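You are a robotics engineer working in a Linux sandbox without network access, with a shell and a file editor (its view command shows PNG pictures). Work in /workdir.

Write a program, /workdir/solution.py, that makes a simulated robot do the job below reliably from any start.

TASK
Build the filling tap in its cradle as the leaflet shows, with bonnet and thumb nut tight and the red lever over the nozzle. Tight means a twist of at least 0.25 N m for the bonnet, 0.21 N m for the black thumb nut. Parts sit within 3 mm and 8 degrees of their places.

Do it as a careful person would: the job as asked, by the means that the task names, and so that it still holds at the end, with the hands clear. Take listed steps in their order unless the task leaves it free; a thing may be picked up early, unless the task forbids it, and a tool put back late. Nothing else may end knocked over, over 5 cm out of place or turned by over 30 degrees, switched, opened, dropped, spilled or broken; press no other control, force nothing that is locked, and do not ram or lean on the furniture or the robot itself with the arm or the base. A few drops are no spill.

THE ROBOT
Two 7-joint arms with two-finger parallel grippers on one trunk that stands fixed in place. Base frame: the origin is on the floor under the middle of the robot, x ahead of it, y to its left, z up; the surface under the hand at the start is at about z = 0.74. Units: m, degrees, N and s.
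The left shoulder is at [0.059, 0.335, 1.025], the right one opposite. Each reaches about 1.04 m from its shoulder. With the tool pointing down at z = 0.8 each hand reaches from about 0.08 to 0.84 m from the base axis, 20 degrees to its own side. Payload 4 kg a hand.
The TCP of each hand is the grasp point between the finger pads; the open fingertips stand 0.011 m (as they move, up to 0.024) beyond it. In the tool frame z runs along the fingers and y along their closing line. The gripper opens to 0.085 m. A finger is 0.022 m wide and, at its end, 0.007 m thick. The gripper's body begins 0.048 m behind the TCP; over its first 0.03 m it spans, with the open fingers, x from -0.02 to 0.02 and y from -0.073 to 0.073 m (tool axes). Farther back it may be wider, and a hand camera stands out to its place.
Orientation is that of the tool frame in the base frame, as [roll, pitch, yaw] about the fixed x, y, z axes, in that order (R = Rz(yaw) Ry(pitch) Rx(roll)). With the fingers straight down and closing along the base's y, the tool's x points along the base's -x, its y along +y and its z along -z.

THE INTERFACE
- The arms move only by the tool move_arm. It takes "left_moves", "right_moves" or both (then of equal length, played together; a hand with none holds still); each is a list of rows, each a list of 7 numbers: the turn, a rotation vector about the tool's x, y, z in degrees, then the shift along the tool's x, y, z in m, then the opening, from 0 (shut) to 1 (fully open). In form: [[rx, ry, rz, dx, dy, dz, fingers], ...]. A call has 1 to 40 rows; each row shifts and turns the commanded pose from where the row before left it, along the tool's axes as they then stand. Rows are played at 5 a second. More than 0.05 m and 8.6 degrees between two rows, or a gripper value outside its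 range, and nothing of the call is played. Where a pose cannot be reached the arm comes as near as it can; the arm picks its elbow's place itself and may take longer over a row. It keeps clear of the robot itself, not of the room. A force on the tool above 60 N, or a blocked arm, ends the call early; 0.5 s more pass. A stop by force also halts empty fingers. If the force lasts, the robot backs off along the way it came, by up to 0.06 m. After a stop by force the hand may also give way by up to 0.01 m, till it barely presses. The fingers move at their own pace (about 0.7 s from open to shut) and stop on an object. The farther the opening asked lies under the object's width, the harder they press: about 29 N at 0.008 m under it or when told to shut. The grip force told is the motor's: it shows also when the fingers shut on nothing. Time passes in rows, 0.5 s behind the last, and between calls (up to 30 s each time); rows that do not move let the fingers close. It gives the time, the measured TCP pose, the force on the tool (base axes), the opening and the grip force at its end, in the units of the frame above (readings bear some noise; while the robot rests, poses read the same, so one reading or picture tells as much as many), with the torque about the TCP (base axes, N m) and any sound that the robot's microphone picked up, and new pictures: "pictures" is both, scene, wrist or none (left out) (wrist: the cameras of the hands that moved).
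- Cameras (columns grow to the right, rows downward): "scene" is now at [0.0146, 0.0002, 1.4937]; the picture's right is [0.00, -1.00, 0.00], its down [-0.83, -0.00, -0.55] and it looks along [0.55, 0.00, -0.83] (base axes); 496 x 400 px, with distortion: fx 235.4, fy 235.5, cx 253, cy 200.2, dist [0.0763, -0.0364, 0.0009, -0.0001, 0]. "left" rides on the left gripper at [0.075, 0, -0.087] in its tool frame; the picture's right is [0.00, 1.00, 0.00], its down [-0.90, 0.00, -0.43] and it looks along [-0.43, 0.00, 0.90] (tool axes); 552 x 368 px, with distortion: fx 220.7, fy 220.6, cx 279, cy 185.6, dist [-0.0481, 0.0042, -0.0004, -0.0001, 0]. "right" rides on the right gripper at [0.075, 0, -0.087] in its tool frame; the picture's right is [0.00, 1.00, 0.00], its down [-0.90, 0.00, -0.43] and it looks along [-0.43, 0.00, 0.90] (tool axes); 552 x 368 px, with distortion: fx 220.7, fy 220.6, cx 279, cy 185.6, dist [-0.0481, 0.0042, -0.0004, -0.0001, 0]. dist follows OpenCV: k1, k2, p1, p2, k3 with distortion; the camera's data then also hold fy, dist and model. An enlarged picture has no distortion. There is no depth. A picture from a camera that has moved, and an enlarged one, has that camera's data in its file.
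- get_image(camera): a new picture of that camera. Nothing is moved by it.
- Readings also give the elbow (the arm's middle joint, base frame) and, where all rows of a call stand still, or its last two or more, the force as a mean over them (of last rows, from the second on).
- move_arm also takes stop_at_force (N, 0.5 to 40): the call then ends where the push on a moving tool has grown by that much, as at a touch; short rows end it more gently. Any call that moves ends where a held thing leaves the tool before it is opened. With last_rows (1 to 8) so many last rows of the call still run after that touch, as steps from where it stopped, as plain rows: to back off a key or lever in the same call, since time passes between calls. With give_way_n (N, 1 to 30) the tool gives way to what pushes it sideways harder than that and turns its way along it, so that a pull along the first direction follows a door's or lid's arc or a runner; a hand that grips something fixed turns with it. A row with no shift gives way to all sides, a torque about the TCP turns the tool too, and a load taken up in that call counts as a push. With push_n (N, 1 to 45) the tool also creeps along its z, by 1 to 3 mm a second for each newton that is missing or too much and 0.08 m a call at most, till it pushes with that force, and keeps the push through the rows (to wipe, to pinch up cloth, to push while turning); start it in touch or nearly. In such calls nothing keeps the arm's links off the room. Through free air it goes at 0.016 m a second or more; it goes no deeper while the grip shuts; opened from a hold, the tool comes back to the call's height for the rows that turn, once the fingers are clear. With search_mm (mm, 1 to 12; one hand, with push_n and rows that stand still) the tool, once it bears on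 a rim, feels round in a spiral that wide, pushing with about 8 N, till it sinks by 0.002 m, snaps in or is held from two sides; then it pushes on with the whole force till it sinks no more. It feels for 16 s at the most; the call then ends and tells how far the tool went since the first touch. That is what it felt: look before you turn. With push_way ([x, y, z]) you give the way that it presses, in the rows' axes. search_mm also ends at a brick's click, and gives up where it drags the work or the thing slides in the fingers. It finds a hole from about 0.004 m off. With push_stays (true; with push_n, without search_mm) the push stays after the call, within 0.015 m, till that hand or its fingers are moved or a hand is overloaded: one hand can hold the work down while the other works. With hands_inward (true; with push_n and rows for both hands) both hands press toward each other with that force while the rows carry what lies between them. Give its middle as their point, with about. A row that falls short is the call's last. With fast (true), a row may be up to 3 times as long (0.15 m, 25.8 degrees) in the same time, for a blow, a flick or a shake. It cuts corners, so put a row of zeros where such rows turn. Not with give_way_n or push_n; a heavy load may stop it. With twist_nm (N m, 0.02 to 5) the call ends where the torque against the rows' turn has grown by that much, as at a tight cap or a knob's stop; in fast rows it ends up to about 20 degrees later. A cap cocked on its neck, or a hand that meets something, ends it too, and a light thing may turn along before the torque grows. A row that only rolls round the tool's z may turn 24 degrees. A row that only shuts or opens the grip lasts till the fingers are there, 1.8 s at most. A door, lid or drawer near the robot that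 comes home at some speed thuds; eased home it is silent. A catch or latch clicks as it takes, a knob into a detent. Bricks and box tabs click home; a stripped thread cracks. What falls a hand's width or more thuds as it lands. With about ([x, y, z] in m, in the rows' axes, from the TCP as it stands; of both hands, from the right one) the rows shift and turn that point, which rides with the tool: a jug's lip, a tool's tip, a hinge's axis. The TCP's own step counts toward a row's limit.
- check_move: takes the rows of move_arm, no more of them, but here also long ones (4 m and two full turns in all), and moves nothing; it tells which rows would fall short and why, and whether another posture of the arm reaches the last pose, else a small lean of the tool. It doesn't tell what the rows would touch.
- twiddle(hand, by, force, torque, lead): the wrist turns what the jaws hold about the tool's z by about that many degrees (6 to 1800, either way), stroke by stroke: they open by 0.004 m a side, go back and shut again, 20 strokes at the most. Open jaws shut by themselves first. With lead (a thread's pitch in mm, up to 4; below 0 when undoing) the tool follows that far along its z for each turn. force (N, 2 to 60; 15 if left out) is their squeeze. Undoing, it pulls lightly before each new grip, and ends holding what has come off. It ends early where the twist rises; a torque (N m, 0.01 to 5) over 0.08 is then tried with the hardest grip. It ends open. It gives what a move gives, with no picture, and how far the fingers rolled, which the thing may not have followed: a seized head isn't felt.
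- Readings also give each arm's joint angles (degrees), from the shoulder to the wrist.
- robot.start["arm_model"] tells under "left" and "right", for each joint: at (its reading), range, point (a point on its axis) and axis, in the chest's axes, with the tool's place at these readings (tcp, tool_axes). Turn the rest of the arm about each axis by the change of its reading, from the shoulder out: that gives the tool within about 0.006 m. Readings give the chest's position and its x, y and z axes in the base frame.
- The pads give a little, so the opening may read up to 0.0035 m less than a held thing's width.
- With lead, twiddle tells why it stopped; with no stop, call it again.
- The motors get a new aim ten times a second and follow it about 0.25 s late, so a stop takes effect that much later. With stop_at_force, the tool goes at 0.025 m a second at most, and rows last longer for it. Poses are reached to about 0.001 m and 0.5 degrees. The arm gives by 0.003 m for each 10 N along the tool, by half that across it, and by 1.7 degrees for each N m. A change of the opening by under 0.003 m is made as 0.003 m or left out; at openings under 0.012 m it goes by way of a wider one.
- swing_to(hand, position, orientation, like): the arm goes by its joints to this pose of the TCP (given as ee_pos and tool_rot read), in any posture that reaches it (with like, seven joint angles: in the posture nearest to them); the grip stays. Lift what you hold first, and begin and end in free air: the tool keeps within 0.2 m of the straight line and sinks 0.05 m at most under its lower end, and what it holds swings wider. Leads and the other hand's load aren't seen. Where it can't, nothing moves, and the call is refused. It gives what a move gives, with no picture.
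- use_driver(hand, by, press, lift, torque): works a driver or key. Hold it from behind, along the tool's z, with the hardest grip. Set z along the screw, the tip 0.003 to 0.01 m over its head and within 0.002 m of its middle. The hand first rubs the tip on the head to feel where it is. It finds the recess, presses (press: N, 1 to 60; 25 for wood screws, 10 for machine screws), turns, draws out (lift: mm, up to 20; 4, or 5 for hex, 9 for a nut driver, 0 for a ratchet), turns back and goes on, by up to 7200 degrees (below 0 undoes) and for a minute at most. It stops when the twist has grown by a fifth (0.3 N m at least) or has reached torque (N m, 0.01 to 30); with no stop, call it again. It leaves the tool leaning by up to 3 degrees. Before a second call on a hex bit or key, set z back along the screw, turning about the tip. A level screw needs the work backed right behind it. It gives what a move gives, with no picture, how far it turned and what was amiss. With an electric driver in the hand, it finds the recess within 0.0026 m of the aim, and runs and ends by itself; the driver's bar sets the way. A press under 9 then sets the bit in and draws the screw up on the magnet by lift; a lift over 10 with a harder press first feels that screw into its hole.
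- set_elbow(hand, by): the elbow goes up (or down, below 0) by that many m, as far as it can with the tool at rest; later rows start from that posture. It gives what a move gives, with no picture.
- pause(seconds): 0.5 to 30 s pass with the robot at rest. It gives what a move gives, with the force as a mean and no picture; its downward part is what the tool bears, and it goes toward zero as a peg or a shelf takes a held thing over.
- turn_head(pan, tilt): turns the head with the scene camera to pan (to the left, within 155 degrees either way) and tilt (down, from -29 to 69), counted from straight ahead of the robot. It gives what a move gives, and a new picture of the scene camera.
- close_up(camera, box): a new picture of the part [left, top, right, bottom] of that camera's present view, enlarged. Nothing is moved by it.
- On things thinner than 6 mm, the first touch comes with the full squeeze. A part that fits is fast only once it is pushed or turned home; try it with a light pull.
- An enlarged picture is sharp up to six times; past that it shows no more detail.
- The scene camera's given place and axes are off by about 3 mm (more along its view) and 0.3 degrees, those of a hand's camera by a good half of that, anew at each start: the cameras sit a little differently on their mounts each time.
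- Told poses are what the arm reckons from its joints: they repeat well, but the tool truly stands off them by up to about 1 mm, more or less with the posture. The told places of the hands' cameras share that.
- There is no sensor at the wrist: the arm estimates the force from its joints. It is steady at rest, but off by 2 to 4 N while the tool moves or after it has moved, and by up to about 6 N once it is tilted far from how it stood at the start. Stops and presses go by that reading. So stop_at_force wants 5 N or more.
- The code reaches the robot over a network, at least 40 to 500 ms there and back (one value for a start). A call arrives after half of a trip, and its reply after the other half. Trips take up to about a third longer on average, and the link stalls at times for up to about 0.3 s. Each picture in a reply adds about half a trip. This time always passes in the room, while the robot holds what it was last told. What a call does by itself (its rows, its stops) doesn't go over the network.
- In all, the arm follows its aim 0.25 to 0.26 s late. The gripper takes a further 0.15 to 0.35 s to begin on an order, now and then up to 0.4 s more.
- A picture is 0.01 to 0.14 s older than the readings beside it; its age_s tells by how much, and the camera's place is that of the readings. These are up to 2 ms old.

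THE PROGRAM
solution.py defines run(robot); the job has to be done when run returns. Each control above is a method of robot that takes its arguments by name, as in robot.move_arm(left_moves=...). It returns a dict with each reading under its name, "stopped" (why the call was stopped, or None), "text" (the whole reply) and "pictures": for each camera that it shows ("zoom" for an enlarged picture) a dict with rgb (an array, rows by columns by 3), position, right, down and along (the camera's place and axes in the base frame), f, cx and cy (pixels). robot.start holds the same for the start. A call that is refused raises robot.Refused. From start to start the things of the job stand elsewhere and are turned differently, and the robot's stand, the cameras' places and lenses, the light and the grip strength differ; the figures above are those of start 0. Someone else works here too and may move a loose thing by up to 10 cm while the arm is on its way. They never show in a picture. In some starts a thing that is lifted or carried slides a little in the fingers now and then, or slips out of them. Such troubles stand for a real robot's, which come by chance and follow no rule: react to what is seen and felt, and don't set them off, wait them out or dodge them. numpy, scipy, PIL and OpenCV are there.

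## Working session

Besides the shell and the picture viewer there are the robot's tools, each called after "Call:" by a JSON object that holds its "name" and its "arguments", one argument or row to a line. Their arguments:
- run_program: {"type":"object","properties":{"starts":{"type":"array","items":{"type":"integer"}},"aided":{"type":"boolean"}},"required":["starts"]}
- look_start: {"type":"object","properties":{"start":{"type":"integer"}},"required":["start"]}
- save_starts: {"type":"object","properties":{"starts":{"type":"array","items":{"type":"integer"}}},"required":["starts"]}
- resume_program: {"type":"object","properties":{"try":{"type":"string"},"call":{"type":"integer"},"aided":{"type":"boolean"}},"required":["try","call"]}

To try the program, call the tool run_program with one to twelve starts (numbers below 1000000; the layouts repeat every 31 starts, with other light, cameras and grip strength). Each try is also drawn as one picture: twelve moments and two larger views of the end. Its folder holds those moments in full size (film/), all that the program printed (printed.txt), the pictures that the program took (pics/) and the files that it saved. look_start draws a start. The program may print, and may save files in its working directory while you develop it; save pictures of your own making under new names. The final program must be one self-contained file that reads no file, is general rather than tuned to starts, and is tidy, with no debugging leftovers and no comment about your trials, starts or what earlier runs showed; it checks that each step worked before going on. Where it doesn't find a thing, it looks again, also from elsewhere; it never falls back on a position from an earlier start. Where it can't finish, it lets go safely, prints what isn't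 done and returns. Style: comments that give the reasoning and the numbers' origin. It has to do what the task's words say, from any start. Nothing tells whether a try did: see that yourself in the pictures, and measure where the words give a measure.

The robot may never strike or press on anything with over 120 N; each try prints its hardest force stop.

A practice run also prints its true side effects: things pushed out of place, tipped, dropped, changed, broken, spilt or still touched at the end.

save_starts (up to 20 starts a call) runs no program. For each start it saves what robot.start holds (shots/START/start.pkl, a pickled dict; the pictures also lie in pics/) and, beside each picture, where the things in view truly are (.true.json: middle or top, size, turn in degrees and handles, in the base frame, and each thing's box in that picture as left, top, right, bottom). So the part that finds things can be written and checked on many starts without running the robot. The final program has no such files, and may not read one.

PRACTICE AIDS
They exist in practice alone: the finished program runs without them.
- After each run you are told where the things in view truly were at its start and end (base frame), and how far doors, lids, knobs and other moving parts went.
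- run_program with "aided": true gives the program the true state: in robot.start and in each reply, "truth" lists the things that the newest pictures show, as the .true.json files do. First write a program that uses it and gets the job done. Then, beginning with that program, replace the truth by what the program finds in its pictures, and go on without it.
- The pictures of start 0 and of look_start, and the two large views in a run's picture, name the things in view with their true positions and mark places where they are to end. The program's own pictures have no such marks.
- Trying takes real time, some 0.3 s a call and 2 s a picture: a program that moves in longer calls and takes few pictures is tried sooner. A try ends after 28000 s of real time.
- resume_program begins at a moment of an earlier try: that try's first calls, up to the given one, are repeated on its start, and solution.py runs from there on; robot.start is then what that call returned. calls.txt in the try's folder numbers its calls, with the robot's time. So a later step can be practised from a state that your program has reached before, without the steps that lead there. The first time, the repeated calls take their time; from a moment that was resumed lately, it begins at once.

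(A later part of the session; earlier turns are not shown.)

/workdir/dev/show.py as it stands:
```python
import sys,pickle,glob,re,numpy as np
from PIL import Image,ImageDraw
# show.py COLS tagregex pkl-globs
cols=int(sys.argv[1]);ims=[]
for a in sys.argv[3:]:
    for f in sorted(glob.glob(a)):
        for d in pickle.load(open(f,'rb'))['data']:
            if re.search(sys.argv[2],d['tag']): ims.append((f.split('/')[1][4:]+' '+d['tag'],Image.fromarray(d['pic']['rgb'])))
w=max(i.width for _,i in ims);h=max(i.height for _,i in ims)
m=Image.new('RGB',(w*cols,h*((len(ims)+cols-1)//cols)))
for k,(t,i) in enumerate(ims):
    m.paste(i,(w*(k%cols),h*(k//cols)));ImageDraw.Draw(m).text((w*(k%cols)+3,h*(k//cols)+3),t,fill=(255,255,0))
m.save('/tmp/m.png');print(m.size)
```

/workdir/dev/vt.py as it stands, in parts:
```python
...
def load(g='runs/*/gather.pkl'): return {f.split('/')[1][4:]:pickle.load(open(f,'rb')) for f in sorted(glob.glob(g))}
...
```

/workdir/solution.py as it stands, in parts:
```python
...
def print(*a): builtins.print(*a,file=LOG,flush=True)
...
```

```bash
cd /workdir && python3 dev/show.py 3 '^board' 'runs/02[23]_*/gather.pkl'; python3 - <<'E'
import json
for c in('scene','left','right'):
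    for t in json.load(open(f'/workdir/shots/1/pics/000_{c}.true.json'))['things']:
        if c=='scene' or 'stem' in t['name']: print(c,{k:t[k] for k in t if k in('name','centre','yaw','tilt','size','foot_top_z')})
E
cat runs/023_start31/log.txt | head -30
```

```text
(1488, 1576)
scene {'name': 'seat ring', 'centre': [0.617, 0.325, 0.766], 'size': [0.005, 0.032, 0.032], 'yaw': -90.0, 'tilt': 3, 'foot_top_z': [0.749, 0.783]}
scene {'name': 'seat ring', 'centre': [0.617, 0.27, 0.766], 'size': [0.005, 0.032, 0.032], 'yaw': -90.0, 'tilt': 3, 'foot_top_z': [0.749, 0.783]}
scene {'name': 'ball stem', 'centre': [0.561, 0.451, 0.752], 'size': [0.027, 0.034, 0.101], 'yaw': -1.0, 'tilt': 100, 'foot_top_z': [0.724, 0.78]}
scene {'name': 'bonnet gasket', 'centre': [0.786, 0.305, 0.76], 'size': [0.06, 0.06, 0.004], 'yaw': -90.0, 'tilt': 0, 'foot_top_z': [0.758, 0.762]}
scene {'name': 'stem packing', 'centre': [0.714, 0.36, 0.755], 'size': [0.02, 0.02, 0.01], 'yaw': 146.0, 'tilt': 0, 'foot_top_z': [0.75, 0.76]}
scene {'name': 'gland collar', 'centre': [0.67, 0.362, 0.753], 'size': [0.026, 0.026, 0.007], 'yaw': 76.0, 'tilt': 0, 'foot_top_z': [0.75, 0.757]}
scene {'name': 'lever washer', 'centre': [0.611, 0.075, 0.759], 'size': [0.022, 0.022, 0.003], 'yaw': -90.0, 'tilt': 0, 'foot_top_z': [0.758, 0.761]}
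scene {'name': 'red lever', 'centre': [0.611, -0.043, 0.762], 'size': [0.134, 0.022, 0.008], 'yaw': -90.0, 'tilt': 0, 'foot_top_z': [0.758, 0.766]}
scene {'name': 'bonnet', 'centre': [0.826, 0.104, 0.762], 'size': [0.06, 0.06, 0.025], 'yaw': 9.0, 'tilt': 0, 'foot_top_z': [0.75, 0.775]}
scene {'name': 'black thumb nut', 'centre': [0.812, -0.055, 0.756], 'size': [0.03, 0.03, 0.013], 'yaw': -7.0, 'tilt': 0, 'foot_top_z': [0.75, 0.763]}
scene {'name': 'blue water sample', 'centre': [0.497, -0.645, 0.754], 'size': [0.075, 0.028, 0.028], 'yaw': -178.0, 'tilt': 0, 'foot_top_z': [0.74, 0.768]}
scene {'name': 'brown sample box left side', 'centre': [0.5, -0.732, 0.741]}
scene {'name': 'brown sample box left front ear', 'centre': [0.409, -0.732, 0.741]}
scene {'name': 'brown sample box left back ear', 'centre': [0.587, -0.732, 0.741]}
scene {'name': 'brown sample box left lid wing', 'centre': [0.674, -0.742, 0.741]}
scene {'name': 'brown sample box', 'centre': [0.5, -0.835, 0.741], 'size': [0.163, 0.133, 0.003], 'yaw': -90.0, 'tilt': 0, 'foot_top_z': [0.74, 0.743]}
left {'name': 'ball stem', 'centre': [0.561, 0.451, 0.752], 'size': [0.027, 0.034, 0.101], 'yaw': -1.0, 'tilt': 100, 'foot_top_z': [0.724, 0.78]}
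left {'name': 'stem packing', 'centre': [0.714, 0.36, 0.755], 'size': [0.02, 0.02, 0.01], 'yaw': 146.0, 'tilt': 0, 'foot_top_z': [0.75, 0.76]}
right {'name': 'ball stem', 'centre': [0.561, 0.451, 0.752], 'size': [0.027, 0.034, 0.101], 'yaw': -1.0, 'tilt': 100, 'foot_top_z': [0.724, 0.78]}
right {'name': 'stem packing', 'centre': [0.714, 0.36, 0.755], 'size': [0.02, 0.02, 0.01], 'yaw': 146.0, 'tilt': 0, 'foot_top_z': [0.75, 0.76]}
left [-15.2  -0.5   2.6 110.1   0.3  70.2   2.8] [-17.48  -0.35   0.   109.98   0.21  70.26   2.51] 8.3
right [-28.5   0.2 -10.5 109.5   0.2  70.5   3. ] [-17.78  -0.13   0.   109.78   0.11  70.45   2.75] 15.9
leaflet []
  go True None [ 0.1   0.1  -0.07] [-0.79 -0.27  1.2 ] [  33.    68.7    2.2   23.    -2.2   88.2 -100.8] -101.0 21.9
  go True None [0.   0.2  0.23] [-0.11 -0.37 -0.9 ] [28.6 63.2 -9.4 36.4  8.5 81.  -3.2] -0.0 25.8
  go True None [ 0.   -0.1  -0.17] [ 0.27 -0.08  0.6 ] [ 26.2  70.  -20.   22.3  18.6  89.   97.7] 102.0 29.8
  go True None [-0.   -0.3   0.03] [ 0.22 -0.02 -0.18] [ 28.2  68.4 -13.8  28.8  12.9  83.3  -3.7] -0.0 33.8
touch left False 0.0 808.7684506865676 [-1.3  0.2  1.3] 60.400000000000006
touch left False 0.0 808.6951203972218 [-1.7  0.4  1.7] 60.400000000000006
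seat ring18
  go True None [ 0.2   0.1  -0.01] [-0.48  0.94 -1.6 ] [  9.4  40.5 -11.8  89.5   9.5  51.1  -7.4] 0.0 42.2
seat ring12
  go True None [-0.1   0.1  -0.21] [-0.01 -0.59  0.  ] [ 14.3  42.6 -13.9  85.2  11.7  53.8  -9. ] 0.0 44.2
bonnet gasket
  go True None [0.   0.1  0.11] [-1.14  0.01  0.7 ] [ 18.2  67.8  10.6  29.4 -10.   83.3 -98.6] -102.0 48.6
stem packing
  go True None [-0.1   0.1   0.23] [-0.33 -0.42 -0.9 ] [ 22.1  41.9 -15.3  89.8  13.3  50.2 -11. ] -0.0 53.2
gland collar
  go True None [ 0.   0.  -0.2] [-0.4   0.61  0.6 ] [ 16.   50.2 -12.3  71.1  10.9  59.8  -6.9] 0.0 55.4
  go True None [ 0.3 -0.3 -0. ] [ 1.22  0.12 -0.79] [-15.2  -0.7   3.2 110.6  -0.3  69.8   3.5] 3.0 59.9
  go True None [-0.1   0.    0.12] [-0.75  0.45 -0.7 ] [ 14.5  64.3 -35.5  40.7  32.   81.4  89.3] 102.0 64.6
  go True None [-0.2  -0.1  -0.08] [-0.19  0.27  0.3 ] [ 19.   57.6 -19.3  50.6  16.6  73.9  -8.2] 0.0 68.4
  go True None [-0.   -0.2   0.12] [-0.69  0.19 -0.8 ] [  27.5   60.5   -0.9   41.6    1.    77.9 -101.8] -102.0 72.3
  go True None [-0.1  -0.   -0.08] [ 0.04 -0.09  0.12] [ 20.   62.  -18.7  44.3  16.8  75.5  -7.2] -0.0 76.3
touch right False 0.0 807.0524631250963 [-0.2  0.1  1.9] 60.400000000000006
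touch right True 0.0 806.7510712193739 [-2.5  0.5  5.9] 60.8
ball stem
  go True None [ 0.1 -0.1  0.1] [ 0.43  0.55 -0.4 ] [ 11.5  45.8 -37.7  77.   28.5  66.5  51.5] 72.0 85.0
  go True None [-0.3  0.   0.3] [ 0.08  0.04 -0.  ] [ 34.4  40.   -1.3  78.1   0.8  61.7 -72. ] -72.0 89.8
lever washer
```

View /tmp/m.png

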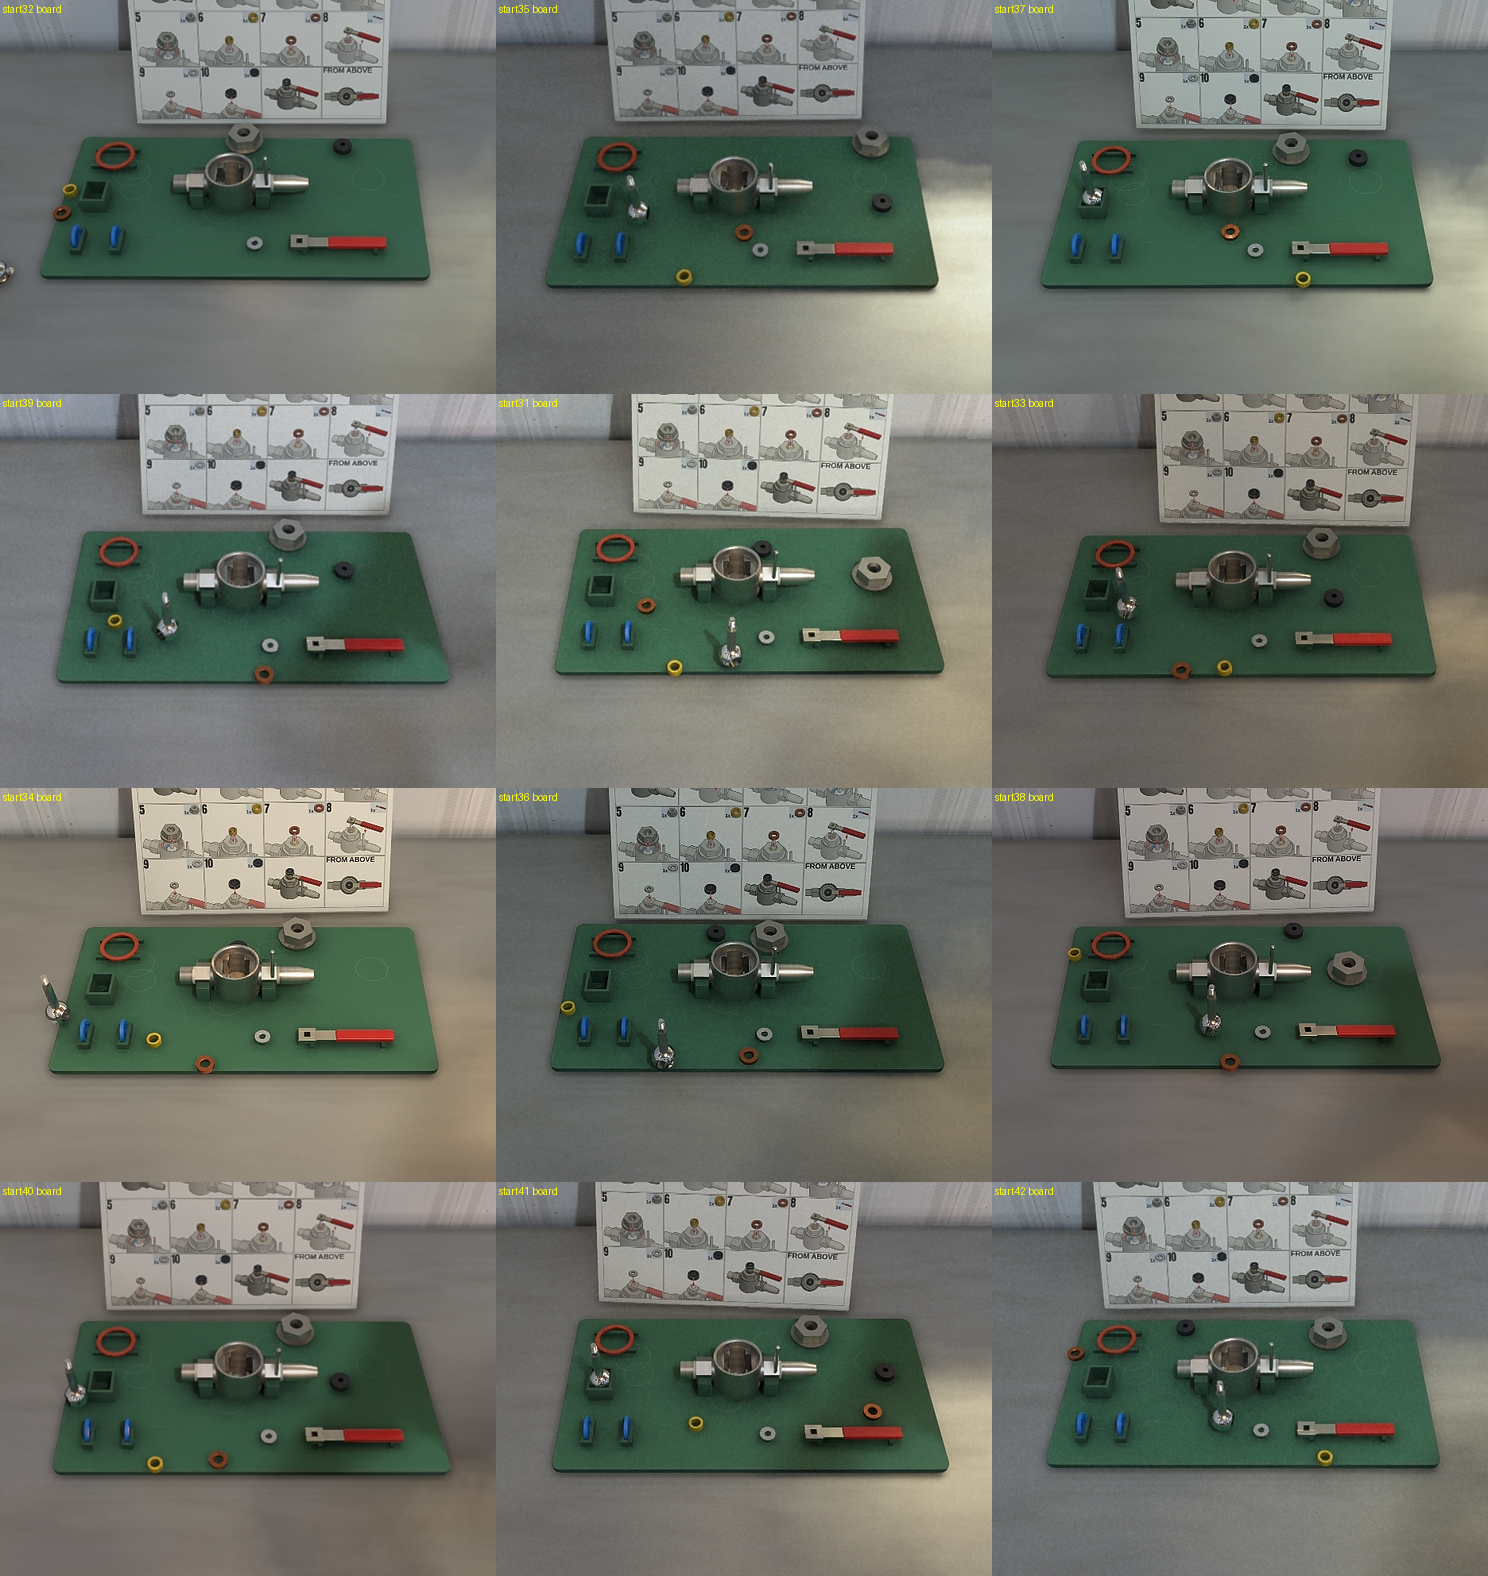

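```bash
cd /workdir && python3 - <<'E'
import pickle
s=pickle.load(open('shots/0/start.pkl','rb'))
print(s['arm_model']['left']['range']); print([k for k in s])
E
head -c 1500 runs/021_start0/calls.txt; echo; tail -5 runs/021_start0/calls.txt | cut -c1-300; tail -30 runs/023_start42/log.txt | cut -c1-400; ls runs/014_start0 | head -40
```

```text
[[-175.0, 175.0], [-126.0, 126.0], [-175.0, 175.0], [2.0, 145.0], [-175.0, 175.0], [-117.0, 117.0], [-175.0, 175.0]]
['stopped', 'text', 'clock', 'left_ee_pos', 'left_tool_rot', 'left_force', 'left_moment', 'left_finger_gap', 'left_grip_force', 'left_joint angles', 'left_elbow', 'right_ee_pos', 'right_tool_rot', 'right_force', 'right_moment', 'right_finger_gap', 'right_grip_force', 'right_joint angles', 'right_elbow', 'chest position', 'chest axes', 'head pan, tilt', 'pictures', 'arm_model']
1 3.3 s swing_to
2 13.0 s swing_to
3 15.2 s move_arm
4 16.5 s move_arm
5 17.6 s move_arm
6 18.7 s move_arm
7 19.8 s move_arm
8 20.9 s move_arm
9 24.9 s move_arm
10 26.1 s pause
11 27.4 s move_arm
12 28.8 s move_arm
13 30.1 s move_arm
14 31.9 s move_arm
15 33.2 s move_arm
16 34.3 s move_arm
17 35.4 s move_arm
18 36.5 s move_arm
19 37.6 s move_arm
20 40.5 s move_arm
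21 41.7 s pause
22 43.0 s move_arm
23 44.4 s move_arm
24 45.7 s move_arm
25 46.8 s move_arm
26 47.9 s move_arm
27 49.2 s move_arm
28 50.3 s move_arm
29 51.5 s move_arm
30 52.6 s move_arm
31 53.7 s move_arm
32 55.2 s move_arm
33 56.8 s move_arm
34 58.5 s move_arm
35 59.7 s move_arm
36 60.8 s move_arm
37 61.9 s move_arm
38 63.0 s move_arm
39 64.1 s move_arm
40 64.3 s close_up
41 67.5 s move_arm
42 67.7 s close_up
43 69.7 s move_arm
44 70.8 s move_arm
45 72.9 s move_arm
46 73.1 s close_up
47 75.3 s move_arm
48 76.9 s move_arm
49 78.2 s move_arm
50 79.3 s move_arm
51 80.4 s move_arm
52 81.5 s move_arm
53 82.7 s move_arm
54 84.4 s move_arm
55 86.0 s move_arm
56 87.9 s move_arm
57 89.0 s move_arm
58 90.1 s move_arm
59 91.2 s move_arm
60 92.3 s move_arm
61 93.5 s move_arm
62 93.7 s close_up
63 96.9 s move_arm
64 97.1 s close_up
65 98.8 s move_arm
66 99.9 s move_arm
67 102.2 s move_arm
68 102.5 s close_up
69 104.7 s move_arm
70 106.3 s move_arm
71 108.0 s move_arm
72 109.9 s move_arm
73 110.1 s get_image
74 112.9 s move_arm
75 113.1 s close_up
76 115.2 s move_arm
77 116.9 s move_arm
78 118.0 s move_arm
79 119.7 s move_arm
8
272 691.7 s move_arm
273 693.0 s move_arm
274 694.8 s move_arm
275 696.5 s move_arm
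276 696.7 s get_image
seat ring28
  go True None [-0.2  0.2 -0.1] [-0.33  0.48  1.3 ] [ -6.   39.2 -19.3  93.4  16.   50.3 -13.3] -0.0 41.1
seat ring22
  go True None [-0.   -0.    0.25] [-0.54  0.07  0.3 ] [ -0.3  40.2 -20.   91.8  16.5  50.9 -13.9] -0.0 43.1
ball stem
  go True None [ 0.1   0.1  -0.09] [ 0.32  0.77 -0.3 ] [ 24.4  42.2  -6.6  74.2   4.7  63.8 -75. ] -72.0 46.0
  go True None [-0.1   0.    0.01] [-0.19 -0.04  0.7 ] [  3.9  48.7 -41.4  73.   32.   69.6  49.9] 72.0 50.8
bonnet gasket
  go True None [ 0.   -0.3  -0.06] [ 0.47 -0.39 -0.4 ] [   8.5   63.7    1.8   38.5   -1.4   77.9 -101. ] -102.0 57.1
gland collar
  go True None [ 0.1   0.1  -0.26] [-0.07  0.03  0.2 ] [   3.1   58.5    0.8   51.4   -0.9   70.  -100.9] -101.0 59.1
lever washer
  go True None [-0.4  -0.7  -0.16] [-3.74 -3.93 10.98] [ 17.8  48.7 -26.9  75.7  23.5  60.4 -16.7] -1.0 64.1
black thumb nut
  go True None [-1.05  0.36  0.36] [ -5.88   1.9  -13.13] [  14.9   72.    -2.2   23.1    1.6   82.8 -101.6] -101.0 68.8
  go True None [ 0.1 -0.   0.4] [ 1.12 -1.04 -0.8 ] [-26.4  -0.1  -8.4 110.   -0.1  70.1   2.7] 2.0 74.0
  go True None [-0.07  0.05  0.17] [-0.59  1.07 -0.55] [ 27.6  72.  -30.4  19.6  28.9  89.   96.2] 102.0 79.1
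  go True None [-0.1  -0.   -0.24] [-0.81 -0.06  0.2 ] [ 28.5  68.4 -24.1  26.9  22.2  86.8  -6.1] -0.0 82.9
  go True None [ 0.07 -0.04  0.15] [ 0.35 -0.31 -0.08] [  33.    70.9  -12.9   19.3   12.4   88.3 -103.7] -101.0 86.9
  go True None [-0.   -0.6   0.06] [-0.06 -0.64  0.22] [ 30.4  73.9 -22.2  17.2  21.3  89.6  -3.5] 0.0 91.1
touch right True 0.0 807.237590088807 [-2.1 -1.1  5.7] 60.900000000000006
touch right False 0.0 807.1736033711968 [-0.3  0.3  2. ] 60.3
stem packing
  go True None [ 0.1  -0.1  -0.12] [0.01 1.04 0.6 ] [ 16.1  43.1 -23.7  89.8  20.7  51.5 -17. ] -0.0 99.3
red lever
  go True None [0.1  0.2  0.29] [ 0.44 -0.4  -0.  ] [ 12.6  44.8 -22.   83.9  18.8  55.2 -14.1] 0.0 101.4
bonnet
  go True None [-0.16 -0.02 -0.31] [-0.74  0.19 -0.16] [  21.7   70.3    1.1   23.4   -0.9   82.1 -101.6] -102.0 105.8
  go True None [-0.2  0.2 -0. ] [-0.77 -0.2   1.6 ] [-19.8   0.   -1.5 109.4  -0.2  70.8   3.4] 3.0 110.8
real 99.7131519317627 01:50:52 110.8
calls.txt
film
film.png
pics
printed.txt
solution.py
x_a0_zoom.pkl
x_a0_zoom.png
x_gla0_zoom.pkl
x_gla0_zoom.png
x_gla1_zoom.pkl
x_gla1_zoom.png
x_gla2_zoom.pkl
x_gla2_zoom.png
x_gla3_zoom.pkl
x_gla3_zoom.png
x_ste0_zoom.pkl
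x_ste0_zoom.png
x_ste1_zoom.pkl
x_ste1_zoom.png
x_ste2_zoom.pkl
x_ste2_zoom.png
x_ste3_zoom.pkl
x_ste3_zoom.png
```

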